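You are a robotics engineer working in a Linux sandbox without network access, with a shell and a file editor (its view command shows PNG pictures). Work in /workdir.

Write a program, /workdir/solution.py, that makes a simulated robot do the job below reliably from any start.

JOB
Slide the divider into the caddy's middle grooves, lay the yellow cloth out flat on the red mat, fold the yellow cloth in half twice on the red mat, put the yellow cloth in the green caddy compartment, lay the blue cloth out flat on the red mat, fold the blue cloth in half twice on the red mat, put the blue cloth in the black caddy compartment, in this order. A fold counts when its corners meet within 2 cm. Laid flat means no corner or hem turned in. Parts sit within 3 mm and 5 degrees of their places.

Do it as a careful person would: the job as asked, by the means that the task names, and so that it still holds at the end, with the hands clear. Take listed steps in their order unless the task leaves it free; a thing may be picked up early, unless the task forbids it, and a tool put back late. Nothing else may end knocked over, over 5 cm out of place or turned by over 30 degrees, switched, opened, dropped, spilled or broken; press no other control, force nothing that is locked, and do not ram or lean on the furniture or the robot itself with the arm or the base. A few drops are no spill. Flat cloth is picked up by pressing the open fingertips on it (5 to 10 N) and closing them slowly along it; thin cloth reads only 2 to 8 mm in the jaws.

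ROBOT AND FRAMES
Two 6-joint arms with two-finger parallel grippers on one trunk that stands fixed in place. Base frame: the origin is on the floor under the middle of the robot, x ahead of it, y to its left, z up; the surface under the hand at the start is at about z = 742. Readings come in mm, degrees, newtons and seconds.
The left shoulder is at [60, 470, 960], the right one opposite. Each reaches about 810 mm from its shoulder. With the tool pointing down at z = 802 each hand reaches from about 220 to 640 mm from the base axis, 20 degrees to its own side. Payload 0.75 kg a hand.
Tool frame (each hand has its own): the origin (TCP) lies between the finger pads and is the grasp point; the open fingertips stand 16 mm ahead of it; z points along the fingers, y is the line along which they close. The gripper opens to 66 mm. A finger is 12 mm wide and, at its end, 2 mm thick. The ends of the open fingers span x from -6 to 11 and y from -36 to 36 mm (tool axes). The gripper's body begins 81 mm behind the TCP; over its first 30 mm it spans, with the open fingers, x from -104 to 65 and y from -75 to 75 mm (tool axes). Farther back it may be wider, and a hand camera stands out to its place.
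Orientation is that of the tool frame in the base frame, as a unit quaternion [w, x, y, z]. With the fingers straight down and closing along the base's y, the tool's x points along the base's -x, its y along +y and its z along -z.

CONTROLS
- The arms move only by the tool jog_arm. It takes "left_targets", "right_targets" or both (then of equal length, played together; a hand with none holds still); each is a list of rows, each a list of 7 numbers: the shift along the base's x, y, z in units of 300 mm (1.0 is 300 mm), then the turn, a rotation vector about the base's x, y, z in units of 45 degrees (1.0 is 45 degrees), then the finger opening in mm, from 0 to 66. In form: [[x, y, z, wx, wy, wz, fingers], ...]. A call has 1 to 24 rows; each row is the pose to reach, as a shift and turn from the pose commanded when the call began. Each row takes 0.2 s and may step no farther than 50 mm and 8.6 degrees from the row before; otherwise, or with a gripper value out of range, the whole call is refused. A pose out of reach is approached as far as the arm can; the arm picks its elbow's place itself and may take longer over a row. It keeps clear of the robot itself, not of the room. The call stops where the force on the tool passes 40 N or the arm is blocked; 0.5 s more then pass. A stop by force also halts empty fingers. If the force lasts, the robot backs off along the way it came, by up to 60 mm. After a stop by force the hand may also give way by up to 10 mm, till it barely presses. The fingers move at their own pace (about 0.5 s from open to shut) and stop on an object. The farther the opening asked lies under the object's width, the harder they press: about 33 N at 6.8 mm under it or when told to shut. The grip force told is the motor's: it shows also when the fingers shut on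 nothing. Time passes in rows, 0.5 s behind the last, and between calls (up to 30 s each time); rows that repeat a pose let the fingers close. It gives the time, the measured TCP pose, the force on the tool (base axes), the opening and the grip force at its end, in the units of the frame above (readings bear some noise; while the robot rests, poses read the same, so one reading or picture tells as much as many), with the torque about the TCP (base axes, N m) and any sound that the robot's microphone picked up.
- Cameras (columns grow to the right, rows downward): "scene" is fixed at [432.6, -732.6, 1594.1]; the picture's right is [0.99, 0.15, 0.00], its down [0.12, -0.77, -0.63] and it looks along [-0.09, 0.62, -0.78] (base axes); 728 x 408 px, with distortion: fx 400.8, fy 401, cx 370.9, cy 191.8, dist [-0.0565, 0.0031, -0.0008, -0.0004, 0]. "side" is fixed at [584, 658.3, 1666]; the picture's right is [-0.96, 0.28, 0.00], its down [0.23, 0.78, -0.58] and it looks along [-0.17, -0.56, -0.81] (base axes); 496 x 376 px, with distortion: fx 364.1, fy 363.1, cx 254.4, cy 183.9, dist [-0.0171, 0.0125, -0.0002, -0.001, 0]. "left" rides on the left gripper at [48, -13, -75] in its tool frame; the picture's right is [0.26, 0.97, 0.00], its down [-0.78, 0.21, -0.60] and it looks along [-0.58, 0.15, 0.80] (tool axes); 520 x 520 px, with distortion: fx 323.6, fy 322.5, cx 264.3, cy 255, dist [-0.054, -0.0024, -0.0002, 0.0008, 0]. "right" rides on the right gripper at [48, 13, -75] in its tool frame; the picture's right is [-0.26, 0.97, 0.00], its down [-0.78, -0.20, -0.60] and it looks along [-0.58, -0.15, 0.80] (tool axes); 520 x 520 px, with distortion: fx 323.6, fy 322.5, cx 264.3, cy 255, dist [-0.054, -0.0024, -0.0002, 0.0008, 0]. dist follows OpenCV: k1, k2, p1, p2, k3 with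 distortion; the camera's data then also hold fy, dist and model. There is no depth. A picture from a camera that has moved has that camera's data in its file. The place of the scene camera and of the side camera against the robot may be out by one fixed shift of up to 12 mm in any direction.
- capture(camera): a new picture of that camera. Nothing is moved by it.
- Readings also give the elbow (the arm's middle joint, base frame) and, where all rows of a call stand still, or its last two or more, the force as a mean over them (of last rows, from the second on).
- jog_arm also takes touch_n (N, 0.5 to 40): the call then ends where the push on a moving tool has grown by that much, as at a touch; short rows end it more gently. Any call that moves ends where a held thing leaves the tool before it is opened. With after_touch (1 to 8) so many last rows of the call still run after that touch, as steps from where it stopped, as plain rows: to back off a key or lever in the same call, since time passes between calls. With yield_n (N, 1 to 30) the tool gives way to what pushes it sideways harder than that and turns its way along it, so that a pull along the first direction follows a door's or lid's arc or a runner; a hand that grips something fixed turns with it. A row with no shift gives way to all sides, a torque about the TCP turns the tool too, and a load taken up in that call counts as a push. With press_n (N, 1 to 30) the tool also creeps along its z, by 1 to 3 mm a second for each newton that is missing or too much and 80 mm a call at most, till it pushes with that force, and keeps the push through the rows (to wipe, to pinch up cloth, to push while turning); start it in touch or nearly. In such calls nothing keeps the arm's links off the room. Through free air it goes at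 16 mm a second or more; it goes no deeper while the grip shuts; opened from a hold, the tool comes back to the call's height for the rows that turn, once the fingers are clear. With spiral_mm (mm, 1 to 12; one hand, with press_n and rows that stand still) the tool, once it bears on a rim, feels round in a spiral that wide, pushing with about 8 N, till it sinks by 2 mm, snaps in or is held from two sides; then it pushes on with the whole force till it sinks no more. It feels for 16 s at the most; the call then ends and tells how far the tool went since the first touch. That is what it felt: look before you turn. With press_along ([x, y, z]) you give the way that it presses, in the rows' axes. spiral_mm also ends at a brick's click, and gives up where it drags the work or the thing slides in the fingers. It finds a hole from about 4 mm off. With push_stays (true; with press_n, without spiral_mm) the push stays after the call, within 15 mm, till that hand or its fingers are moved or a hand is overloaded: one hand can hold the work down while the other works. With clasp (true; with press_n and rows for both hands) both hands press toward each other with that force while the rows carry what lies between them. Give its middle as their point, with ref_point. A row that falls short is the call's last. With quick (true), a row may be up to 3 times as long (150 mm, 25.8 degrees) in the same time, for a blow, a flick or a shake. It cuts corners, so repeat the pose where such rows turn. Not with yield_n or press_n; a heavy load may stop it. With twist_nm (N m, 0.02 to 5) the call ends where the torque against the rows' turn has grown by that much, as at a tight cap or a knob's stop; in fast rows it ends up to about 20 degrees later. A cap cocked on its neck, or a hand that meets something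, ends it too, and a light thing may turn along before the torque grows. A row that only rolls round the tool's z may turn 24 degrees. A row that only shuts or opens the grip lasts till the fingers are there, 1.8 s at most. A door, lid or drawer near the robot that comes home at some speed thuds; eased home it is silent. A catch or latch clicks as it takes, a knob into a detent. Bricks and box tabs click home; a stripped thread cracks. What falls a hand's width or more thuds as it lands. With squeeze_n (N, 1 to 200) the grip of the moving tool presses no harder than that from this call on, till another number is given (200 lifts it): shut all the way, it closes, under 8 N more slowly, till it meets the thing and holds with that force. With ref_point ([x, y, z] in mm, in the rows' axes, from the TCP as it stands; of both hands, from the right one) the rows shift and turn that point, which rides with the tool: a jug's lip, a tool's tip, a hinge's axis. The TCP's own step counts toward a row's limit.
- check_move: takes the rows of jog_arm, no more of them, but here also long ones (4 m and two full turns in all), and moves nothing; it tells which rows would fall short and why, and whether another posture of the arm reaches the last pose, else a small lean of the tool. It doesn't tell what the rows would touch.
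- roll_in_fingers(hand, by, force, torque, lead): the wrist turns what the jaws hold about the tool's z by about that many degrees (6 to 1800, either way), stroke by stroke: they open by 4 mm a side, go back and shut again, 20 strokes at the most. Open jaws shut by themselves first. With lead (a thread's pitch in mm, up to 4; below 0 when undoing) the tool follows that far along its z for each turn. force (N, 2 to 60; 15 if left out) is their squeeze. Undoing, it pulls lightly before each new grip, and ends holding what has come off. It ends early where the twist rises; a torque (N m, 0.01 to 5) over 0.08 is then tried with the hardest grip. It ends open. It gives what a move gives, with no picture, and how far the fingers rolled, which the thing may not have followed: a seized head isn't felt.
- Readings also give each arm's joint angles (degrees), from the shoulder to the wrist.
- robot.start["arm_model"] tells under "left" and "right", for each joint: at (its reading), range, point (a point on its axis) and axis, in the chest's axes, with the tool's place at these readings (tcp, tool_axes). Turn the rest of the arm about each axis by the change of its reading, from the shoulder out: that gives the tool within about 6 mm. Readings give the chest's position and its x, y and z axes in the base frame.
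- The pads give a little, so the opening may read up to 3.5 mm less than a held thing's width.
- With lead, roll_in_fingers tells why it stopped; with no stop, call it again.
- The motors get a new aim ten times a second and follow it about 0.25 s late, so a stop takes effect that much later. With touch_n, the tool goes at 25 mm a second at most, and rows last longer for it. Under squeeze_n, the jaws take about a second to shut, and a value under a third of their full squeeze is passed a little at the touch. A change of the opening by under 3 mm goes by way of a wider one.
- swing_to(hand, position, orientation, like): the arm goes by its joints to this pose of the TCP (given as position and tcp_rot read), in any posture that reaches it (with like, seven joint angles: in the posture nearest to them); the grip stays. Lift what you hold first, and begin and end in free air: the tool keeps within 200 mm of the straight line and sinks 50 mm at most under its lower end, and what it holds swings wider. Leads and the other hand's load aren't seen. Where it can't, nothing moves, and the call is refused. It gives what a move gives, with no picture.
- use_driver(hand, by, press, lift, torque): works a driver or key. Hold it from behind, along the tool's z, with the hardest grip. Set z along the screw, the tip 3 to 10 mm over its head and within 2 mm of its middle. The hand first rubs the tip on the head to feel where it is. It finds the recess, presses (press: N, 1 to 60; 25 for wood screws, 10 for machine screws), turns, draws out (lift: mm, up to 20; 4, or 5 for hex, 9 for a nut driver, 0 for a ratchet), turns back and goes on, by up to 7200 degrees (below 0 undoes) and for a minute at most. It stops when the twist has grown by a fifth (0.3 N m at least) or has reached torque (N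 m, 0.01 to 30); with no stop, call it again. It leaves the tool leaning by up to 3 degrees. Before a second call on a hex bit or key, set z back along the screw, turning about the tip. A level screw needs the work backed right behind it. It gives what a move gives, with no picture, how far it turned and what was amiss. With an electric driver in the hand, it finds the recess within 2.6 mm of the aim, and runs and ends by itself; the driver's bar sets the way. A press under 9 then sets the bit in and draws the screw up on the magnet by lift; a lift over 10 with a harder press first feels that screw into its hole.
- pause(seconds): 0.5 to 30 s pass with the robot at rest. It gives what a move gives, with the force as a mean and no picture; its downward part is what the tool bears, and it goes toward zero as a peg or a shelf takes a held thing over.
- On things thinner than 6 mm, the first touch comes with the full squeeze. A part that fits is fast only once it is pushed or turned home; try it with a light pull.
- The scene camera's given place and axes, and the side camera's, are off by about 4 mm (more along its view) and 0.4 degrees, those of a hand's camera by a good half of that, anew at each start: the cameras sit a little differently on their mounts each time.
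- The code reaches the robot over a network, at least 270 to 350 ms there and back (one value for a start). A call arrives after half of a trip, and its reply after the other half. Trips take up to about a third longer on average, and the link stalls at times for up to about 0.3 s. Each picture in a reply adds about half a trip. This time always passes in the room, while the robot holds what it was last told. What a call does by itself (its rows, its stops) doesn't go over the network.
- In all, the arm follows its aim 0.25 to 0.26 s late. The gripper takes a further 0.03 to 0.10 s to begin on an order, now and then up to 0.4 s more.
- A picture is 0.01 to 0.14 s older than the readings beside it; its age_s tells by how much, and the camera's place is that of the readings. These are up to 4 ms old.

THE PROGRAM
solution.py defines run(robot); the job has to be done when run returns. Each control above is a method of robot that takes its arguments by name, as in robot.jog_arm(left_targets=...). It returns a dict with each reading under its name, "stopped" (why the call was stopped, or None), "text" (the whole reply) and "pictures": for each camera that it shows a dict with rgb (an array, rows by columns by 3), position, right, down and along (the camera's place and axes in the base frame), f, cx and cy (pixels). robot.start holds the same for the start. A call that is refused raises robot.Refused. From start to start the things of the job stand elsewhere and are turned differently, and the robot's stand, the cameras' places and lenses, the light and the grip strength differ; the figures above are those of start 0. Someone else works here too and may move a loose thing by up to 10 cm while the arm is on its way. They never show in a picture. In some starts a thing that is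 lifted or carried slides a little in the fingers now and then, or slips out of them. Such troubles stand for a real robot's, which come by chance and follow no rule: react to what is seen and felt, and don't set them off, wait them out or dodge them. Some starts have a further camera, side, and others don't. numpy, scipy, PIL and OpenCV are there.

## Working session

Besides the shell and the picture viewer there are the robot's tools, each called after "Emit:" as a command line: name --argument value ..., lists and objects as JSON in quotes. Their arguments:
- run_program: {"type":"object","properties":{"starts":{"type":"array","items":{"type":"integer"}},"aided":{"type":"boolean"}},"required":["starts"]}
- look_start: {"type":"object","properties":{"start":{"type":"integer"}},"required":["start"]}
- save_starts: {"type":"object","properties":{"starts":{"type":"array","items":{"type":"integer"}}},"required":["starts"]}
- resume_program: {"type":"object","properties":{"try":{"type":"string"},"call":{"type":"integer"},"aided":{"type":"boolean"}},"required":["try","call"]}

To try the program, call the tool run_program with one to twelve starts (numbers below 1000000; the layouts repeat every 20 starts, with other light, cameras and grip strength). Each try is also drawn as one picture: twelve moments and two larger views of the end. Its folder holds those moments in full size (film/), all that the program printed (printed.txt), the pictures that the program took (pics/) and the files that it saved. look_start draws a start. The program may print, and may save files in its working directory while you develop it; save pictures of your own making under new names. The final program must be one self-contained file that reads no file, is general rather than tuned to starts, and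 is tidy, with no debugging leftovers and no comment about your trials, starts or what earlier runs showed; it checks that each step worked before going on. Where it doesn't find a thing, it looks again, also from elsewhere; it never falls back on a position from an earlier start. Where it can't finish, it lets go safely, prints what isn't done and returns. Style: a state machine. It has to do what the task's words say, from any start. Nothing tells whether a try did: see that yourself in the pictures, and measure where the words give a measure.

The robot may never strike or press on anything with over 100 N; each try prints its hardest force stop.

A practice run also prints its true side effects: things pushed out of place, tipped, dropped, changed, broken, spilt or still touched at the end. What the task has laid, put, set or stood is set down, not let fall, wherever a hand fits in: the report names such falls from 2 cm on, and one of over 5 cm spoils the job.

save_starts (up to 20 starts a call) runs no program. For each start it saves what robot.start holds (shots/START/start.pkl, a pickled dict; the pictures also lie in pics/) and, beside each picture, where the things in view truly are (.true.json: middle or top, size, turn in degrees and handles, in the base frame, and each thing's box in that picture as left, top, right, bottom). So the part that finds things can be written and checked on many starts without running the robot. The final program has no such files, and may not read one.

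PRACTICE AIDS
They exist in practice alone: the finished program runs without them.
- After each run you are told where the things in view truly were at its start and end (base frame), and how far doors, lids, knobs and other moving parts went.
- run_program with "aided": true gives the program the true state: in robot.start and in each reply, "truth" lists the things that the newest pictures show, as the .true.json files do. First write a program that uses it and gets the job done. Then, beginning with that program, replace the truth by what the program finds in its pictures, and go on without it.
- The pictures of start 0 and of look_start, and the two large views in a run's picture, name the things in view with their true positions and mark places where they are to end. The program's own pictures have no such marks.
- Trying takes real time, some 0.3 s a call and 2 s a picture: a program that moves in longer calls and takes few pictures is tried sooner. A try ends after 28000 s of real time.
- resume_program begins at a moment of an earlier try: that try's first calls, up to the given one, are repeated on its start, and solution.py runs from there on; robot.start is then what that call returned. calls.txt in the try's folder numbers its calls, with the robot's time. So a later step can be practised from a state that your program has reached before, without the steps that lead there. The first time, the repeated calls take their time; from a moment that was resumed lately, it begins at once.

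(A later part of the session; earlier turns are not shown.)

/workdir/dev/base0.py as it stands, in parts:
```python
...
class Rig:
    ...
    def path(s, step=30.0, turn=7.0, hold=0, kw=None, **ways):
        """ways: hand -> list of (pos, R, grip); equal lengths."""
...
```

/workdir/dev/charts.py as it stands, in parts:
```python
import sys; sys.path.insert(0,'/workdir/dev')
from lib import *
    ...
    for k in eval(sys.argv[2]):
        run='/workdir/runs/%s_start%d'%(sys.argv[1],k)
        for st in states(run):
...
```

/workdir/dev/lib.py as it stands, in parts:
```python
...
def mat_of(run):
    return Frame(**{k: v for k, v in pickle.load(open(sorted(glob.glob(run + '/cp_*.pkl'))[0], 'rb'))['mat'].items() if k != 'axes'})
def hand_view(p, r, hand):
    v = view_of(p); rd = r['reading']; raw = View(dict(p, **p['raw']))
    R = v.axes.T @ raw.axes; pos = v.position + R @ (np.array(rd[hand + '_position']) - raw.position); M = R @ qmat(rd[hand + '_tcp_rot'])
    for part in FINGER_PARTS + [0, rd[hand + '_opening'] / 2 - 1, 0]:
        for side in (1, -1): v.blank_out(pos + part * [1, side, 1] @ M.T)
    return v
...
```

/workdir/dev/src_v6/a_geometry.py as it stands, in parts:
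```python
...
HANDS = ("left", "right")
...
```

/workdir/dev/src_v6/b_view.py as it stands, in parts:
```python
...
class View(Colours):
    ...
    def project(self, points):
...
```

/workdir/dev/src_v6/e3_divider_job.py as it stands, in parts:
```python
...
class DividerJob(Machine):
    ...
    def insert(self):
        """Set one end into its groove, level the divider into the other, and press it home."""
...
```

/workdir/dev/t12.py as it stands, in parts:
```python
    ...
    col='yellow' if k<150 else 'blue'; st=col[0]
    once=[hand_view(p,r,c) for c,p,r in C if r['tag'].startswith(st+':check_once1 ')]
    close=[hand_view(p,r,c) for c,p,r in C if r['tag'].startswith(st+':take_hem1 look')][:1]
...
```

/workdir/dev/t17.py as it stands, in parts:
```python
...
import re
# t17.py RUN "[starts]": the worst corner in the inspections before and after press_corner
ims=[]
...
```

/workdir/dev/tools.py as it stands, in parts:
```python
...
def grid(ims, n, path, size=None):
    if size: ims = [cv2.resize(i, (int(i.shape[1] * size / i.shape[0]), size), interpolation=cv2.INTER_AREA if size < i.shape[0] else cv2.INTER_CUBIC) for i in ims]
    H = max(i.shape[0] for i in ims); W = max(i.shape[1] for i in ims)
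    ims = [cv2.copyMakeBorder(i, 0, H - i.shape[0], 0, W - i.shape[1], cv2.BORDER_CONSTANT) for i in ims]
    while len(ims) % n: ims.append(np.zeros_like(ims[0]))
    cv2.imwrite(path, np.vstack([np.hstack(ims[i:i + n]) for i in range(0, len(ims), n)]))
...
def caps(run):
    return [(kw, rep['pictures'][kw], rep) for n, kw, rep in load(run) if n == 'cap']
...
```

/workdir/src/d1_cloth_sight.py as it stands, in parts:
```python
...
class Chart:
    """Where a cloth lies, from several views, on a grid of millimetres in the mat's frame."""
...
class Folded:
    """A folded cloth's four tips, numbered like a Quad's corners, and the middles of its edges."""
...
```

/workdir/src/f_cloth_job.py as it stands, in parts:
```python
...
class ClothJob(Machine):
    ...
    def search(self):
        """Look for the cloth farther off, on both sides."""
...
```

View /workdir/pics/o.png

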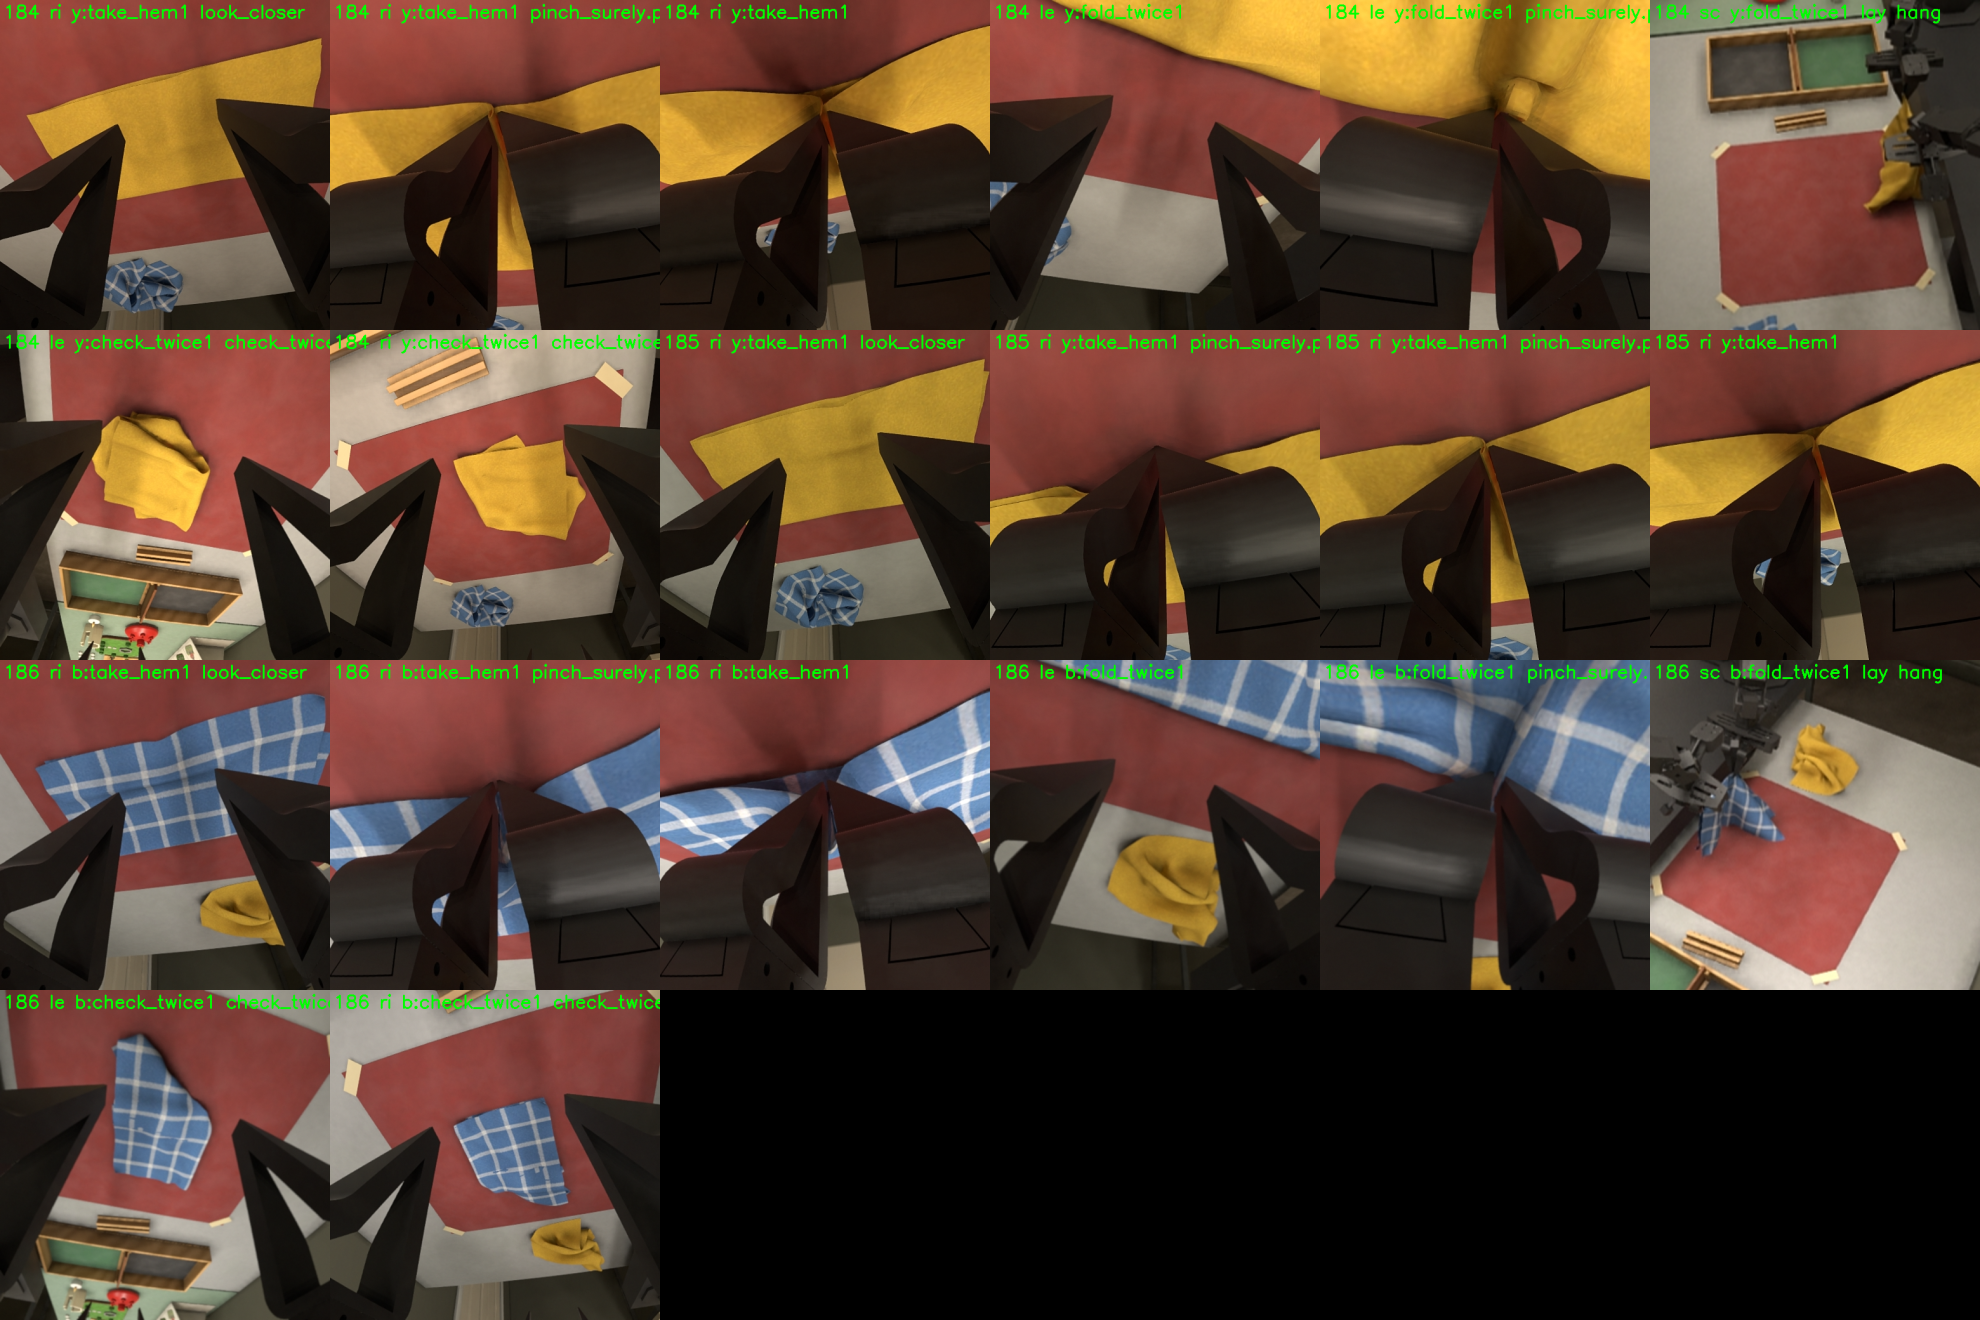

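```bash
cd /workdir && for k in 184 185 186; do grep -E "hem1|fold_twice1" runs/026_start$k/trace.txt | cut -c1-260; done; sed -n 1,337p src/c_arm.py
```

```text
#168 y:bare_hem1 sweep t=313.4 n5   | r tip[431.3 -39.7 817.1] aim[435.2 -37.7 811.5] yaw60 lean[ 0. -0.] F[ -7. -10.   0.] o2.9 g0
#169 y:bare_hem1 sweep.touch_down t=314.6 n2   | r tip[433.3 -36.5 764.1] aim[435.3 -37.8 763.6] yaw60 lean[ 0. -0.] F[-9. -8.  1.] o2.9 g0
#170 y:bare_hem1 sweep.touch_down t=315.9 n2   | r tip[437.8 -36.7 745. ] aim[436.8 -38.2 742.6] yaw60 lean[1. 0.] F[-4. -4.  2.] o2.9 g0
#171 y:bare_hem1 sweep t=318.5 n9   | r tip[440.4 -24.2 743. ] aim[434.2 -21.8 744.9] yaw59 lean[1. 1.] F[-3. -5.  6.] o2.9 g0
#172 y:bare_hem1 sweep t=319.8 n2   | r tip[438.1 -25.9 793.4] aim[440.1 -24.7 811.7] yaw59 lean[1. 1.] F[ 9. 11. -1.] o2.9 g0
== y:bare_hem1 -> take_hem t=320 real=1040  
#173 y:take_hem1 look_closer t=322.0 n7   | r tip[428.6 -50.2 850.6] aim[431.6 -55.3 841.5] yaw92 lean[-1.  1.] F[4. 5. 1.] o47.4 g0
#175 y:take_hem1 pinch_surely.pinch.pinch.press_exactly.touch_down t=325.0 n3   | r tip[433.4 -49.8 771.6] aim[432.3 -50.5 763.6] yaw92 lean[0. 1.] F[1. 0. 2.] o47.4 g0
#176 y:take_hem1 pinch_surely.pinch.pinch.press_exactly.touch_down t=326.4 n3   | r tip[430.5 -54.9 741.4] aim[431.7 -50.4 742.7] yaw91 lean[-0. -0.] F[-3. -5.  5.] o47.4 g0
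#177 y:take_hem1 pinch_surely.pinch.pinch.press_exactly t=328.5 n6   | r tip[430.8 -54.8 741.2] aim[430.5 -54.9 741.4] yaw91 lean[-0. -0.] F[-5. -7. 11.] o47.1 g0
#178 y:take_hem1 pinch_surely.pinch.pinch.press_exactly.touch_down t=329.5 n1   | r tip[435.2 -49.2 753.9] aim[433.5 -46.8 763.6] yaw91 lean[-0. -0.] F[-7. -8.  1.] o47.6 g0
#179 y:take_hem1 pinch_surely.pinch.pinch.press_exactly.touch_down t=330.8 n2   | r tip[435.7 -43.5 746.1] aim[432.5 -44.5 742.7] yaw91 lean[0. 1.] F[-1. -2.  2.] o47.6 g0
#180 y:take_hem1 pinch_surely.pinch.pinch.press_exactly t=332.8 n6   | r tip[436.4 -42.5 743. ] aim[435.7 -43.5 746.1] yaw91 lean[0. 1.] F[-6. -9. 12.] o47.8 g1
#181 y:take_hem1 pinch_surely.pinch.pinch.press_exactly.touch_down t=333.8 n1   | r tip[427.6 -52.4 743.3] aim[430.8 -51.8 763.6] yaw91 lean[-1. -0.] F[ 8.  8. -1.] o47.7 g0
#182 y:take_hem1 pinch_surely.pinch.pinch.press_exactly.touch_down t=334.9 n1   | r tip[429.6 -51.2 750.1] aim[433.2 -50.7 742.7] yaw92 lean[-0. -0.] F[-7. -7.  1.] o47.5 g0
#183 y:take_hem1 pinch_surely.pinch.pinch.press_exactly.touch_down t=335.9 n1   | r tip[433.5 -48.1 746.6] aim[431.8 -51.3 742.7] yaw92 lean[0. 0.] F[1. 0. 3.] o47.5 g0
#184 y:take_hem1 pinch_surely.pinch.pinch.press_exactly t=337.9 n6   | r tip[434.6 -46.8 742.8] aim[433.5 -48.1 746.6] yaw92 lean[1. 1.] F[-6. -7. 12.] o47.9 g1
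#185 y:take_hem1 pinch_surely.pinch.pinch.press_exactly.touch_down t=339.0 n1   | r tip[426.8 -56.2 743.3] aim[429.3 -53.7 763.7] yaw92 lean[-1. -1.] F[ 7.  9. -2.] o47.7 g0
#186 y:take_hem1 pinch_surely.pinch.pinch.press_exactly.touch_down t=340.0 n1   | r tip[428.  -54.2 745. ] aim[431.3 -51.3 742.7] yaw91 lean[-1. -1.] F[-3. -5. -0.] o47.5 g0
#187 y:take_hem1 pinch_surely.pinch.pinch.press_exactly t=342.0 n6   | r tip[431.4 -50.1 742.8] aim[428.  -54.2 745. ] yaw91 lean[0. 1.] F[-8. -9. 10.] o47.8 g0
#188 y:take_hem1 pinch_surely.pinch.pinch t=345.6 n12 stopped in row 9 (right hand): the held thing left the tool; the commanded pose   | r tip[436.  -47.6 742.6] aim[431.4 -50.1 742.8] yaw91 lean[1. 2.] F[4. 4. 2.] o7.2 g0
#189 y:take_hem1 pinch_surely.pinch.pinch t=348.1 n2   | r tip[438.8 -44.8 742.7] aim[436.  -47.6 742.6] yaw91 lean[1. 2.] F[-2. -1. 10.] o2.0 g23
PINCH y:take_hem1 True [('right', 2.0, 22.8, [6.3, 4.7, -0.3])]
#191 y:take_hem1  t=350.4 n5   | r tip[432.7 -41.7 761.9] aim[438.1 -40.2 783. ] yaw91 lean[-2. 27.] F[ 6.  5. -4.] o2.0 g23
#193 y:take_hem1  t=353.0 n5   | r tip[442.9 -48.3 754.2] aim[438.6 -45.8 741.5] yaw91 lean[2. 3.] F[-7. -7.  2.] o2.0 g23
#194 y:take_hem1 unpinch t=356.1 n8   | r tip[445.8 -46.6 744. ] aim[442.9 -48.3 754.2] yaw91 lean[3. 4.] F[ 1. -1. 11.] o48.0 g0
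#195 y:take_hem1 unpinch t=357.3 n2   | r tip[441.6 -51.1 769. ] aim[445.6 -47.5 792.6] yaw91 lean[2. 3.] F[ 8.  7. -3.] o47.9 g0
== y:take_hem1 -> check_once t=357 real=1165  (np.float64(0.4), 2.0)
#222 y:fold_twice1  t=417.6 n24   | l tip[435.7 229.7 925. ] aim[435.9 226.1 918. ] yaw36 lean[-2.  2.] F[ 2. -1.  1.] o52.9 g0
#223 y:fold_twice1  t=420.6 n11   | l tip[424.9 105.5 837.9] aim[429.9 104.2 842.8] yaw90 lean[-0.  1.] F[-5.  7.  1.] o48.0 g0
#225 y:fold_twice1 pinch_surely.pinch.pinch.press_exactly.touch_down t=422.9 n3   | l tip[431.4  82.2 767.6] aim[430.   83.2 764.8] yaw91 lean[-0. -4.] F[-0.  1.  2.] o48.0 g0
#226 y:fold_twice1 pinch_surely.pinch.pinch.press_exactly.touch_down t=424.4 n3   | l tip[429.1  81.3 745.3] aim[428.9  83.7 743.8] yaw90 lean[-0. -4.] F[ 1. -0.  2.] o48.0 g0
#227 y:fold_twice1 pinch_surely.pinch.pinch.press_exactly t=426.4 n6   | l tip[429.5  81.4 742.6] aim[429.1  81.3 745.3] yaw90 lean[-0. -4.] F[-4.  3. 12.] o48.0 g0
#228 y:fold_twice1 pinch_surely.pinch.pinch t=430.6 n12   | l tip[429.2  79.6 742.7] aim[429.5  81.4 742.6] yaw90 lean[ 0. -5.] F[-1.  2. 10.] o1.3 g31
PINCH y:fold_twice1 True [('left', 1.3, 30.9, [-0.7, -3.4, -0.3])]
#230 y:fold_twice1 lay t=434.4 n12   | l tip[248.2  45.2 885.7] aim[246.1  41.8 900.8] yaw89 lean[ -1. -17.] F[ 3. -5. -2.] o1.1 g31 | r tip[254.4 -91.6 906.3] aim[245.9 -92.6 899.9] yaw91 lean[ 1. 18.] F[ 5.  5. -0.] o1.2 g33
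#233 y:fold_twice1 lay t=438.6 n11   | l tip[459.2  43.9 756.1] aim[466.   42.6 752.7] yaw89 lean[-10. -18.] F[-8.  6.  2.] o1.1 g31 | r tip[455.3 -92.  753.9] aim[465.2 -92.9 751.7] yaw91 lean[-11.  19.] F[-8. -4.  2.] o1.2 g33
#234 y:fold_twice1 let_go t=441.0 n6   | l tip[478.1  57.2 808.6] aim[481.1  57.8 825.8] yaw89 lean[-12. -18.] F[ 1. -2. -2.] o22.0 g0 | r tip[ 474.7 -106.   809.1] aim[ 476.7 -106.3  824.5] yaw91 lean[-12.  18.] F[ 1.  0. -3.] o22.2 g0
== y:fold_twice1 -> check_twice t=441 real=1525  
#209 y:bare_hem1 sweep t=387.1 n5   | r tip[426.9 -43.1 816.4] aim[431.2 -41.2 812.8] yaw60 lean[3. 3.] F[-7. -9.  1.] o2.0 g0
#210 y:bare_hem1 sweep.touch_down t=388.4 n2   | r tip[430.9 -38.2 771.3] aim[431.2 -41.2 764.8] yaw60 lean[3. 4.] F[1. 2. 2.] o2.0 g0
#211 y:bare_hem1 sweep.touch_down t=389.9 n3   | r tip[430.4 -43.2 743.6] aim[431.6 -43.1 743.9] yaw60 lean[2. 3.] F[-2. -2.  4.] o2.0 g0
#212 y:bare_hem1 sweep t=392.6 n9   | r tip[431.6 -23.1 743.4] aim[427.1 -20.5 743.6] yaw59 lean[3. 3.] F[-4. -7.  6.] o2.5 g0
#213 y:bare_hem1 sweep t=394.0 n2   | r tip[425.9 -29.  789.7] aim[431.4 -23.3 813.2] yaw59 lean[1. 1.] F[-1. -1. -4.] o2.1 g0
== y:bare_hem1 -> take_hem t=394 real=1109  
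#214 y:take_hem1 look_closer t=396.4 n7   | r tip[430.3 -51.2 856.8] aim[427.2 -58.7 842.8] yaw90 lean[-1.  2.] F[5. 8. 1.] o47.8 g0
#216 y:take_hem1 pinch_surely.pinch.pinch.press_exactly.touch_down t=399.6 n3   | r tip[431.4 -55.3 773.6] aim[429.  -54.7 764.9] yaw90 lean[-0.  1.] F[1. 3. 1.] o47.8 g0
#217 y:take_hem1 pinch_surely.pinch.pinch.press_exactly.touch_down t=401.1 n3   | r tip[427.5 -59.1 741.6] aim[427.5 -54.1 743.9] yaw90 lean[-1. -1.] F[-6. -7.  2.] o47.8 g0
#218 y:take_hem1 pinch_surely.pinch.pinch.press_exactly t=403.2 n6   | r tip[428.1 -58.9 741.4] aim[427.5 -59.1 741.6] yaw90 lean[-1. -1.] F[-10. -13.  11.] o46.9 g0
#219 y:take_hem1 pinch_surely.pinch.pinch.press_exactly.touch_down t=404.3 n1   | r tip[428.2 -53.5 751.3] aim[429.8 -51.6 764.9] yaw90 lean[-1. -1.] F[-5. -7.  0.] o47.5 g0
#220 y:take_hem1 pinch_surely.pinch.pinch.press_exactly.touch_down t=405.4 n1   | r tip[431.4 -49.2 749.2] aim[431.1 -50.1 743.9] yaw90 lean[-0. -0.] F[ -8. -11.   2.] o47.5 g0
#221 y:take_hem1 pinch_surely.pinch.pinch.press_exactly t=407.5 n6   | r tip[433.3 -46.7 742.9] aim[431.4 -49.2 749.2] yaw90 lean[0. 0.] F[ -8. -12.  10.] o47.5 g0
#222 y:take_hem1 pinch_surely.pinch.pinch.press_exactly.touch_down t=408.6 n1   | r tip[423.2 -56.5 742.3] aim[427.  -57.  764.9] yaw90 lean[-1. -1.] F[ 8. 10. -3.] o47.6 g0
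#223 y:take_hem1 pinch_surely.pinch.pinch.press_exactly.touch_down t=409.8 n1   | r tip[425.2 -57.2 743.8] aim[429.7 -57.3 743.9] yaw91 lean[-1. -0.] F[ 7. 10. -4.] o47.6 g0
#224 y:take_hem1 pinch_surely.pinch.pinch.press_exactly t=411.8 n6   | r tip[430.  -52.6 742.9] aim[425.2 -57.2 743.8] yaw91 lean[1. 1.] F[0. 1. 3.] o47.6 g0
#225 y:take_hem1 pinch_surely.pinch.pinch.press_exactly.touch_down t=412.9 n1   | r tip[424.9 -64.6 745.9] aim[426.4 -58.4 764.9] yaw90 lean[-2. -1.] F[ 6.  8. -4.] o47.6 g0
#226 y:take_hem1 pinch_surely.pinch.pinch.press_exactly.touch_down t=414.0 n1   | r tip[429.6 -59.  750. ] aim[427.6 -54.  743.9] yaw90 lean[-0. -0.] F[-3. -6. -1.] o47.6 g0
#227 y:take_hem1 pinch_surely.pinch.pinch.press_exactly.touch_down t=415.0 n1   | r tip[429.7 -53.9 751.4] aim[426.9 -56.5 743.9] yaw90 lean[0. 1.] F[-4. -5.  1.] o47.6 g0
#228 y:take_hem1 pinch_surely.pinch.pinch.press_exactly.touch_down t=416.1 n1   | r tip[427.2 -56.9 743.7] aim[426.4 -58.4 743.9] yaw90 lean[0. 0.] F[ 3.  4. -0.] o47.6 g0
#229 y:take_hem1 pinch_surely.pinch.pinch.press_exactly t=418.2 n6   | r tip[428.4 -55.7 741.7] aim[427.2 -56.9 743.7] yaw90 lean[0. 1.] F[-5. -8. 11.] o47.9 g0
#230 y:take_hem1 pinch_surely.pinch.pinch t=421.6 n12   | r tip[422.4 -53.5 741.2] aim[428.4 -55.7 741.7] yaw91 lean[0. 0.] F[-4. -3.  9.] o0.1 g25
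PINCH y:take_hem1 False [('right', 0.1, 25.1, [-6.8, 1.0, -1.8])]
#232 y:take_hem1 pinch_surely.unpinch t=425.1 n8   | r tip[432.4 -53.6 742. ] aim[422.4 -53.5 741.2] yaw91 lean[1. 1.] F[-2. -3.  8.] o46.8 g0
#233 y:take_hem1 pinch_surely.unpinch t=426.4 n2   | r tip[423.5 -63.3 765. ] aim[432.3 -53.7 791.8] yaw90 lean[-1. -1.] F[-1. -2. -4.] o47.5 g0
#234 y:take_hem1 pinch_surely.pinch.pinch.press_exactly.touch_down t=427.5 n1   | r tip[430.8 -47.5 781.3] aim[429.  -52.7 764.9] yaw90 lean[-0.  1.] F[-7. -8.  1.] o47.5 g0
#235 y:take_hem1 pinch_surely.pinch.pinch.press_exactly.touch_down t=429.2 n4   | r tip[427.3 -49.6 749.2] aim[427.8 -56.2 743.9] yaw91 lean[-1.  1.] F[1. 2. 2.] o47.5 g0
#236 y:take_hem1 pinch_surely.pinch.pinch.press_exactly t=431.2 n6   | r tip[428.9 -48.4 742.8] aim[427.3 -49.6 749.2] yaw91 lean[-1.  1.] F[-7. -7. 14.] o47.1 g0
#237 y:take_hem1 pinch_surely.pinch.pinch.press_exactly.touch_down t=432.5 n1   | r tip[424.7 -60.1 743.3] aim[429.2 -55.6 764.9] yaw91 lean[-2. -1.] F[ 0.  2. -0.] o47.6 g0
#238 y:take_hem1 pinch_surely.pinch.pinch.press_exactly.touch_down t=433.7 n1   | r tip[432.2 -52.7 749.9] aim[432.5 -52.3 743.9] yaw91 lean[-1.  0.] F[-4. -5.  2.] o47.6 g0
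#239 y:take_hem1 pinch_surely.pinch.pinch.press_exactly t=435.7 n6   | r tip[435.8 -49.4 742.9] aim[432.2 -52.7 749.9] yaw91 lean[-0.  1.] F[-9. -8. 12.] o47.2 g0
#240 y:take_hem1 pinch_surely.pinch.pinch.press_exactly.touch_down t=436.8 n1   | r tip[426.5 -60.2 743.2] aim[424.6 -57.8 764.9] yaw90 lean[-2. -1.] F[ 9. 10. -2.] o47.5 g0
#241 y:take_hem1 pinch_surely.pinch.pinch.press_exactly.touch_down t=437.9 n1   | r tip[426.1 -61.2 743. ] aim[423.3 -56.  743.9] yaw90 lean[-1. -1.] F[ 9. 11. -1.] o47.4 g0
#242 y:take_hem1 pinch_surely.pinch.pinch.press_exactly t=440.0 n6   | r tip[427.9 -59.4 742.7] aim[426.1 -61.2 743. ] yaw90 lean[-1. -0.] F[ 1. -0. 13.] o46.9 g0
#243 y:take_hem1 pinch_surely.pinch.pinch.press_exactly.touch_down t=441.0 n1   | r tip[419.9 -55.4 749.8] aim[425.4 -53.  764.9] yaw90 lean[-2. -1.] F[-6. -9.  1.] o47.6 g0
#244 y:take_hem1 pinch_surely.pinch.pinch.press_exactly.touch_down t=442.1 n1   | r tip[425.7 -47.2 747.2] aim[429.4 -51.1 743.9] yaw91 lean[-1.  0.] F[-7. -9.  2.] o47.6 g0
#245 y:take_hem1 pinch_surely.pinch.pinch.press_exactly t=444.2 n6   | r tip[427.6 -45.5 743.1] aim[425.7 -47.2 747.2] yaw91 lean[-1.  1.] F[-10. -13.  13.] o46.8 g0
#246 y:take_hem1 pinch_surely.pinch.pinch t=448.7 n12   | r tip[433.6 -43.  742.7] aim[427.6 -45.5 743.1] yaw91 lean[-0.  2.] F[-4. -5. 12.] o1.6 g31
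PINCH y:take_hem1 True [('right', 1.6, 31.4, [4.4, 9.6, -0.3])]
#248 y:take_hem1  t=451.1 n5   | r tip[424.2 -41.6 757.1] aim[433.3 -38.  783.8] yaw91 lean[-2. 27.] F[ 8.  6. -3.] o1.6 g32
#250 y:take_hem1  t=453.9 n4   | r tip[439.  -46.7 753.9] aim[433.4 -43.1 742.6] yaw92 lean[0. 3.] F[-8. -9.  2.] o1.6 g32
#251 y:take_hem1 unpinch t=457.3 n8   | r tip[442.  -43.  743.6] aim[439.  -46.7 753.9] yaw92 lean[1. 3.] F[ -7. -10.  11.] o47.9 g1
#252 y:take_hem1 unpinch t=458.5 n2   | r tip[435.3 -50.7 764.1] aim[441.8 -43.2 793.4] yaw92 lean[-1.  1.] F[ 0.  0. -3.] o47.5 g0
== y:take_hem1 -> check_once t=458 real=1336  (np.float64(0.46), 1.6)
#165 b:bare_hem1 sweep t=326.6 n5   | r tip[436.4 -48.9 816.2] aim[436.9 -46.3 812.6] yaw60 lean[0. 0.] F[-7. -9.  0.] o2.4 g0
#166 b:bare_hem1 sweep.touch_down t=327.9 n2   | r tip[439.6 -45.6 767.2] aim[436.9 -46.3 764.6] yaw60 lean[0. 0.] F[-3. -4.  1.] o2.4 g0
#167 b:bare_hem1 sweep.touch_down t=329.4 n3   | r tip[438.5 -46.5 745.9] aim[435.  -46.7 743.6] yaw60 lean[0. 0.] F[1. 0. 2.] o2.4 g0
#168 b:bare_hem1 sweep t=332.1 n9   | r tip[434.4 -29.  743.3] aim[434.1 -28.  746. ] yaw59 lean[ 1. -0.] F[-1. -3.  5.] o2.7 g0
#169 b:bare_hem1 sweep t=333.6 n2   | r tip[428.2 -32.7 788.3] aim[434.4 -29.1 812.8] yaw59 lean[-1. -2.] F[-0. -1. -3.] o2.6 g0
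== b:bare_hem1 -> take_hem t=334 real=1031  
#170 b:take_hem1 look_closer t=336.2 n8   | r tip[438.6 -53.9 858. ] aim[438.5 -63.7 842.6] yaw96 lean[-1.  2.] F[3. 5. 1.] o47.3 g0
#172 b:take_hem1 pinch_surely.pinch.pinch.press_exactly.touch_down t=339.4 n3   | r tip[437.9 -56.3 768.7] aim[435.9 -51.7 764.6] yaw94 lean[-0.  0.] F[-2. -3.  2.] o47.3 g0
#173 b:take_hem1 pinch_surely.pinch.pinch.press_exactly.touch_down t=341.0 n3   | r tip[435.2 -50.9 743.2] aim[434.4 -48.5 743.6] yaw94 lean[-0. -0.] F[ -8. -10.   5.] o47.6 g0
#174 b:take_hem1 pinch_surely.pinch.pinch.press_exactly t=343.2 n6   | r tip[436.1 -49.4 743.1] aim[435.2 -50.9 743.2] yaw94 lean[-0. -0.] F[ -9. -12.   9.] o46.9 g0
#175 b:take_hem1 pinch_surely.pinch.pinch.press_exactly.touch_down t=344.3 n1   | r tip[434.1 -51.5 744. ] aim[435.6 -53.2 764.6] yaw94 lean[-1. -1.] F[ 9.  9. -4.] o47.9 g0
#176 b:take_hem1 pinch_surely.pinch.pinch.press_exactly.touch_down t=345.3 n1   | r tip[432.3 -52.8 744.1] aim[436.7 -54.4 743.6] yaw95 lean[-1. -0.] F[ 8. 11. -4.] o47.9 g0
#177 b:take_hem1 pinch_surely.pinch.pinch.press_exactly t=347.4 n6   | r tip[435.7 -50.  742.9] aim[432.3 -52.8 744.1] yaw95 lean[0. 1.] F[-1. -0.  7.] o47.4 g0
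#178 b:take_hem1 pinch_surely.pinch.pinch t=351.8 n12   | r tip[440.1 -48.2 742.7] aim[435.7 -50.  742.9] yaw95 lean[1. 2.] F[-0. -1. 10.] o1.5 g25
PINCH b:take_hem1 True [('right', 1.5, 25.2, [4.3, 3.5, -0.3])]
#180 b:take_hem1  t=354.3 n5   | r tip[433.4 -48.3 761.5] aim[439.7 -43.  783.6] yaw95 lean[-4. 27.] F[ 7.  6. -3.] o1.5 g25
== b:take_hem1 -> fold_twice t=354 real=1099  (np.float64(0.03), 1.5)
#182 b:fold_twice1  t=361.6 n24   | l tip[409.5 209.  929.5] aim[414.6 211.7 921.5] yaw38 lean[-1.  2.] F[ 0. -1.  2.] o52.4 g0
#183 b:fold_twice1  t=364.7 n11   | l tip[422.  107.4 836.3] aim[423.9 100.3 842.6] yaw94 lean[-0.  1.] F[-6.  6.  1.] o48.5 g0
#185 b:fold_twice1 pinch_surely.pinch.pinch.press_exactly.touch_down t=367.2 n3   | l tip[427.5  69.1 768.9] aim[425.6  73.3 764.6] yaw93 lean[  0. -10.] F[ 0. -0.  2.] o48.5 g0
< truncated lines 104-157 >
class Arm:
    """One arm's geometry, and a model of how far its readings lie from the truth.

    The model holds six joint offsets, a shift of the base and the hand camera's seat. It is learnt
    from the edges of the mat in the hand camera's pictures.
    """

    SPAN = 588.0
    PRIOR = np.r_[1.0, 0.5, 0.6, 2.5, 1.6, 2.2, 10.0, 10.0, 2.0, 2.6, 1.5, 2.6, 0.2, 0.2, 0.1]
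    BALLS = np.array([[0, 50, -98, 33], [0, -50, -98, 33], [-80, 0, -85, 33], [-40, 0, -110, 25], [45, 0, -88, 27],
                      [0, 0, -105, 40], [0, 0, -150, 42], [0, 25, -50, 25], [0, -25, -50, 25], [0, 0, -5, 30]])
    SLACK = np.diag([0.4, 0.4, 0.4, 0.05, 0.05, 0.05]) ** 2

    def __init__(self, hand, start):
        model = start["arm_model"][hand]
        points = np.array(model["point"], float)
        self.hand = hand
        self.shoulder = points[1] + start["chest position"]
        self.upper = length(points[3] - points[1])
        self.fore = length(points[5] - points[3])
        self.wrist_to_tcp = length(np.array(model["tcp"]) - points[5])
        self.grip = OPEN
        self.information = np.diag(self.PRIOR ** -2.0)
        self.evidence = np.zeros(len(self.PRIOR))
        self.errors = np.zeros(len(self.PRIOR))

    def radial(self, position):
        return heading(np.asarray(position)[:2] - self.shoulder[:2])

    def within_turn(self, position, yaw):
        """The heading nearest to this one that the wrist reaches there without going round."""
        radial = self.radial(position)
        return float(np.clip(yaw, radial - 165, radial + 165))

    def elbow_for(self, wrists):
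        """Where the elbow stands, upward, for wrists at these places."""
        way = wrists - self.shoulder
        flat = np.linalg.norm(way[..., :2], axis=-1, keepdims=True)
        span = np.clip(np.linalg.norm(way, axis=-1, keepdims=True), 50, self.upper + self.fore - 1)
        rise = (np.arctan2(way[..., 2:], flat)
                + np.arccos((self.upper ** 2 + span ** 2 - self.fore ** 2) / (2 * self.upper * span)))
        return self.shoulder + self.upper * (np.cos(rise) * way * [1, 1, 0] / flat + np.sin(rise) * UP)

    def bulk(self, pose):
        """Middles and radii of balls that fill the gripper and the forearm."""
        matrix = pose.matrix
        wrist = pose.position - self.wrist_to_tcp * matrix[:, 2]
        forearm = np.linspace(wrist, self.elbow_for(wrist), 7)
        return np.vstack([pose.position + self.BALLS[:, :3] @ matrix.T, forearm]), np.r_[self.BALLS[:, 3], [48] * 7]

    def joint_axes(self, pose):
        fingers = pose.matrix[:, 2]
        wrist = pose.position - self.wrist_to_tcp * fingers
        elbow = self.elbow_for(wrist)
        across = unit(np.cross(UP, wrist - self.shoulder))
        forearm = unit(wrist - elbow)
        return [(UP, self.shoulder), (across, self.shoulder), (across, elbow),
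                (forearm, wrist), (unit(np.cross(forearm, fingers)), wrist), (fingers, wrist)]

    def least_lean(self, read, way, most):
        """How much farther a pose has to lean that way for the arm to reach it, or None."""
        extra = np.arange(0, most, 1.0)
        leans = np.radians(read.lean + extra[:, None] * way)
        sizes = np.linalg.norm(leans, axis=1, keepdims=True) + 1e-9
        fingers = np.c_[leans / sizes * np.sin(sizes), -np.cos(sizes)]
        wrists = read.tip - (self.wrist_to_tcp + FINGERTIP[2]) * fingers
        elbows = self.elbow_for(wrists)
        forearms = (wrists - elbows) / self.fore
        across = np.cross(UP, unit(read.tip - self.shoulder))
        fits = ((np.linalg.norm(wrists - self.shoulder, axis=1) < self.SPAN)
                & (elbows[:, 2] > self.shoulder[2] + 0.22 * self.upper)
                & (np.cross(forearms, fingers) @ across > 0.17) & ((forearms * fingers).sum(axis=1) > -0.5))
        return float(extra[fits.argmax()]) if fits.any() else None

    def within_reach(self, read):
        out = toward(self.radial(read.tip))
        extra = self.least_lean(read, out, 95)
        return read.but(lean=read.lean + extra * out).with_tip_at(read.tip) if extra else read

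    def leaning(self, tip, yaw, level=False, least=0.0, grip=None):
        """The most upright pose with the fingertips there, or None; if level, both are at one height."""
        out = toward(self.radial(tip))
        way = toward(yaw) * np.sign(toward(yaw) @ out + 1e-9) if level else out
        pose = Pose(tip, yaw, least * way, grip).with_tip_at(tip)
        extra = self.least_lean(self.read_of(pose), way, 38 - least if level else 95)
        return None if extra is None else pose.but(lean=(least + extra + min(extra, 2)) * way).with_tip_at(tip)

    def aiming(self, target, yaw, tilt, distance):
        """A pose whose camera has a point clear of the fingers, on a line of sight so far off the vertical."""
        pose = Pose(target, yaw, (tilt - 13) * toward(yaw), OPEN)
        sight = at(math.sin(math.radians(tilt)) * toward(yaw), -math.cos(math.radians(tilt)))
        return pose.but(by=-distance * sight - pose.matrix @ [48, 0, -75])

    def error_terms(self, pose, camera=None):
        """How each of the model's numbers shifts and turns the tool, or else its camera, about the TCP."""
        terms = np.zeros((6, len(self.PRIOR)))
        for k, (axis, point) in enumerate(self.joint_axes(pose)):
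            terms[:, k] = np.r_[np.radians(np.cross(axis, pose.position - point)), axis]
        terms[:3, 6:9] = np.eye(3)
        if camera is not None:
            terms[:3, 9:12] = pose.matrix
            for k, axis in enumerate(pose.matrix.T):
                terms[:, 12 + k] = np.r_[np.radians(np.cross(axis, pose.position - camera)), axis]
        return terms

    def _moved(self, pose, sign):
        error = sign * self.error_terms(pose) @ self.errors
        return Pose.of(pose.position + error[:3], turn(error[3:]) @ pose.matrix, pose.yaw).but(grip=pose.grip)

    def true_of(self, read):
        return self._moved(read, 1)

    def read_of(self, true):
        return self._moved(true, -1)

    def learn(self, view, read, mat):
        fit = fit_to_mat(view, mat, read.position, 20.0, 6.0)
        if fit is None:
            return False
        terms = self.error_terms(read, view.position)
        noise = 0.2 * fit[1] + self.SLACK
        surprise = fit[0] - terms @ self.errors
        spread = noise + terms @ np.linalg.solve(self.information, terms.T)
        if surprise @ np.linalg.solve(spread, surprise) > 60:
            return False
        self.information += terms.T @ np.linalg.solve(noise, terms)
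        self.evidence += terms.T @ np.linalg.solve(noise, fit[0])
        self.errors = np.linalg.solve(self.information, self.evidence)
        return True

    def place_camera(self, view, read):
        error = self.error_terms(read, view.position) @ self.errors
        view.correct(error[:3], turn(error[3:]), read.position)


class Rig:
    """The robot: moves given as true poses, and pictures with true camera poses."""

    def __init__(self, robot):
        self.robot = robot
        self.reading = robot.start
        self.arms = {hand: Arm(hand, robot.start) for hand in HANDS}
        self.fixed = {name: None for name in ("scene", "side") if name in robot.start["pictures"]}
        self.casts = {}

    def read(self, hand):
        w, x, y, z = self.reading[hand + "_tcp_rot"]
        position = np.array(self.reading[hand + "_position"], float)
        pose = Pose.of(position, Rotation.from_quat([x, y, z, w]).as_matrix(), self.arms[hand].radial(position))
        return pose.but(grip=self.arms[hand].grip)

    def pose(self, hand):
        return self.arms[hand].true_of(self.read(hand))

    def opening(self, hand):
        return float(self.reading[hand + "_opening"])

    def clearance(self, poses):
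        """The gap between the two grippers and forearms; a hand with no pose given stays as it is."""
        (left, left_radii), (right, right_radii) = (self.arms[hand].bulk(poses.get(hand) or self.pose(hand))
                                                    for hand in HANDS)
        return float((np.linalg.norm(left[:, None] - right, axis=2) - left_radii[:, None] - right_radii).min())

    def way_aside(self, hand):
        """The way that takes a hand up and out to its own side."""
        now = self.pose(hand)
        return [now.but(by=UP * max(0, 900 - now.position[2])), Pose([350, SIDE[hand] * 400, 1050], -SIDE[hand] * 45)]

    def park(self, hand):
        return self.move({hand: self.way_aside(hand)})

    def untangle(self, hand):
        """Swing an arm whose wrist has flipped over back to its usual posture."""
        joints = self.reading[hand + "_joint angles"]
        if abs(joints[4]) < 100 and joints[5] > -5:
            return
        self.move({hand: self.pose(hand).but(by=80 * UP)})
        x, y, z, w = Rotation.from_matrix(tool(-SIDE[hand] * 45)).as_quat()
        self.reading = self.robot.swing_to(hand=hand, position=[380.0, SIDE[hand] * 300, 1020.0],
                                           orientation=[w, x, y, z], like=[28, 0, 0, 100, 0, 80, -17])

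    def picture(self, camera):
        view = View(self.robot.capture(camera=camera)["pictures"][camera], self.casts.get(camera))
        self.casts[camera] = view.cast
        return view

    def look(self, camera, learn_from=None):
        view = self.picture(camera)
        if camera in HANDS:
            if learn_from is not None:
                self.arms[camera].learn(view, self.read(camera), learn_from)
            self.arms[camera].place_camera(view, self.read(camera))
            pose = self.pose(camera)
            for part in FINGER_PARTS + [0, self.opening(camera) / 2, 0]:
                for side in (1, -1):
                    view.blank_out(pose.position + part * [1, side, 1] @ pose.matrix.T)
        elif self.fixed[camera] is not None:
            view.correct(self.fixed[camera][:3], turn(self.fixed[camera][3:]), view.position)
        return view

    def calibrate(self, mat):
        """Learn from the mat's edges where the hands and all the cameras truly are."""
        for x, y, z, yaw, lean in ((-150, 170, 900, -35, 0), (-40, 200, 880, -70, 24), (170, 210, 900, -135, 0),
                                   (50, 220, 960, -105, 0), (-110, 200, 1064, -62, 0)):
            self.move({hand: self.arms[hand].leaning(at(mat.world([x, y * side]), z), yaw * side, least=lean, grip=OPEN)
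                       for hand, side in SIDE.items()})
            for hand in HANDS:
                self.look(hand, mat)
        for camera in self.fixed:
            view = self.picture(camera)
            fit = fit_to_mat(view, mat, view.position, 12.0, 0.5)
            self.fixed[camera] = fit and fit[0]

    def jog(self, rows, **options):
        """Play rows of poses as they are to be read, as shifts from the present readings."""
        targets = {}
        for hand, poses in rows.items():
            now = self.read(hand)
            targets[hand + "_targets"] = [
                [*map(float, (pose.position - now.position) / 300),
                 *map(float, turn_vector(pose.matrix @ now.matrix.T) / 45), float(np.clip(pose.grip, 0, OPEN))]
                for pose in poses]
        try:
            self.reading = self.robot.jog_arm(**targets, **options)
        except self.robot.Refused as refusal:
            return str(refusal)
        for hand, poses in rows.items():
            self.arms[hand].grip = poses[-1].grip
        return self.reading["stopped"]

    def pause(self, seconds):
        self.reading = self.robot.pause(seconds=seconds)

    def rows_along(self, ways, step):
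        """Rows that take the hands together through their true poses, leaning where the reach asks for it."""
        rows = [{hand: self.read(hand) for hand in ways}]
        for k in range(max(map(len, ways.values()))):
            goals = {}
            for hand, way in ways.items():
                goal = self.arms[hand].read_of(way[min(k, len(way) - 1)])
                radial = self.arms[hand].radial(goal.position)
                goals[hand] = goal.but(yaw=radial + wrap(goal.yaw - radial),
                                       grip=rows[-1][hand].grip if goal.grip is None else goal.grip)
            for row in steps_between(rows[-1], goals, step, 7.0):
                row = {hand: self.arms[hand].within_reach(pose) for hand, pose in row.items()}
                rows += steps_between(rows[-1], row, 48.0, 8.0)
        return rows[1:]

    def move(self, ways, step=44.0, rest=0, **options):
        """Take the hands through their true poses. Gives why they stopped short, or None."""
        rows = self.rows_along({hand: way if isinstance(way, list) else [way] for hand, way in ways.items()}, step)
        gap = min(self.clearance({hand: self.arms[hand].true_of(pose) for hand, pose in row.items()}) for row in rows)
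        idle = [hand for hand in HANDS if hand not in ways and self.arms[hand].grip > 0]
        if idle and gap < min(40, self.clearance({}) - 3):
            self.park(idle[0])
        elif gap < min(-12, self.clearance({}) - 3):
            return "the other arm is in the way"
        rows += rows[-1:] * rest
        for _ in range(len(rows) // 20 + 4):
            now = {hand: self.read(hand) for hand in ways}
            now = {hand: pose.but(yaw=rows[0][hand].yaw + wrap(pose.yaw - rows[0][hand].yaw))
                   for hand, pose in now.items()}
            rows = steps_between(now, rows[0], 49.0, 8.2) + rows[1:]
            stopped = self.jog({hand: [row[hand] for row in rows[:24]] for hand in ways}, **options)
            cut = re.search(r"in row (\d+).*left the tool|out of reach.*?row (\d+)", self.reading["text"])
            if stopped and "left the tool" not in stopped:
                return stopped
            if cut and stopped and any(rows[0][hand].grip == rows[-1][hand].grip == 0 and not self.holds(hand)
                                       for hand in ways):
                return stopped
            rows = rows[int(cut.group(1) or cut.group(2)) if cut else 24:]
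            if not rows:
                return None
        return "out of reach"

    def holds(self, hand):
        return self.arms[hand].grip == 0 and self.opening(hand) > 0.6 and self.squeeze(hand) > 1.0

    def squeeze(self, hand):
        return float(self.reading[hand + "_gripper_force"])


def steps_between(starts, goals, step, twist):
    """Even steps of the hands from one set of poses to another."""
    count = 1
    for hand, start in starts.items():
        goal = goals[hand]
        turned = math.hypot(goal.yaw - start.yaw, length(goal.lean - start.lean))
        turned *= 1 + max(length(start.lean), length(goal.lean)) / 300
        count = max(count, math.ceil(length(goal.position - start.position) / step), math.ceil(turned / twist))
    return [{hand: start.blend(goals[hand], k / count) for hand, start in starts.items()} for k in range(1, count + 1)]
```

```bash
cd /workdir/dev && cat > t18.py <<'E'
import sys; sys.path.insert(0,'/workdir/dev')
from charts import *
# t18.py RUN "[starts]" : rectified hem before the pinch (whole length)
ims=[]
for run_no,ks in eval(sys.argv[1]):
  for k in ks:
    run='/workdir/runs/%s_start%d'%(run_no,k); C=caps(run); mat=mat_of(run)
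    for c,p,r in C:
        if re.search(r'take_hem1 (take_hem\.)?look',r['tag']):
            st=r['tag'][0]; col='yellow' if st=='y' else 'blue'
            once=[(c2,hand_view(p2,r2,c2)) for c2,p2,r2 in C if r2['tag'].startswith(st+':check_once1 ') and 'closeup' not in r2['tag'] and c2 in HANDS]
            h=Folded(Chart(mat,col,[v for _,v in once])).middles[1]
            for view in (dict(once)['right'],hand_view(p,r,c)):
                g=np.stack(np.meshgrid(np.arange(28,-14,-0.36),np.arange(165,-165,-0.36),indexing='ij'),-1)[...,::-1]+h
                pts=np.concatenate([g,np.full((*g.shape[:2],1),743.)],-1)
                px=view.project(pts.reshape(-1,3)).astype(np.float32).reshape(*pts.shape[:2],2)
                im=np.clip(cv2.remap(view.rgb,px,None,cv2.INTER_CUBIC)[...,::-1]*1.2,0,255).astype(np.uint8).copy()
                cv2.line(im,(5,im.shape[0]-5),(5,im.shape[0]-5-int(10/0.36)),(255,255,255),2)
                cv2.putText(im,str(k),(12,im.shape[0]-6),0,0.6,(0,255,0),2); ims.append(im)
grid(ims,2,'/workdir/pics/o.png')
E
rm -f ../pics/o.png; python3 t18.py "[('026',[180,184,185,186]),('023',[146,147,148,150,151,152,153,154])]"; which gcc cc clang tcc g++ rustc go; python3 -c "import numba" 2>&1 | tail -1
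```

```text
ModuleNotFoundError: No module named 'numba'which: no gcc in (/usr/local/sbin:/usr/local/bin:/usr/sbin:/usr/bin:/sbin:/bin)
which: no cc in (/usr/local/sbin:/usr/local/bin:/usr/sbin:/usr/bin:/sbin:/bin)
which: no clang in (/usr/local/sbin:/usr/local/bin:/usr/sbin:/usr/bin:/sbin:/bin)
which: no tcc in (/usr/local/sbin:/usr/local/bin:/usr/sbin:/usr/bin:/sbin:/bin)
which: no g++ in (/usr/local/sbin:/usr/local/bin:/usr/sbin:/usr/bin:/sbin:/bin)
which: no rustc in (/usr/local/sbin:/usr/local/bin:/usr/sbin:/usr/bin:/sbin:/bin)
which: no go in (/usr/local/sbin:/usr/local/bin:/usr/sbin:/usr/bin:/sbin:/bin)
```

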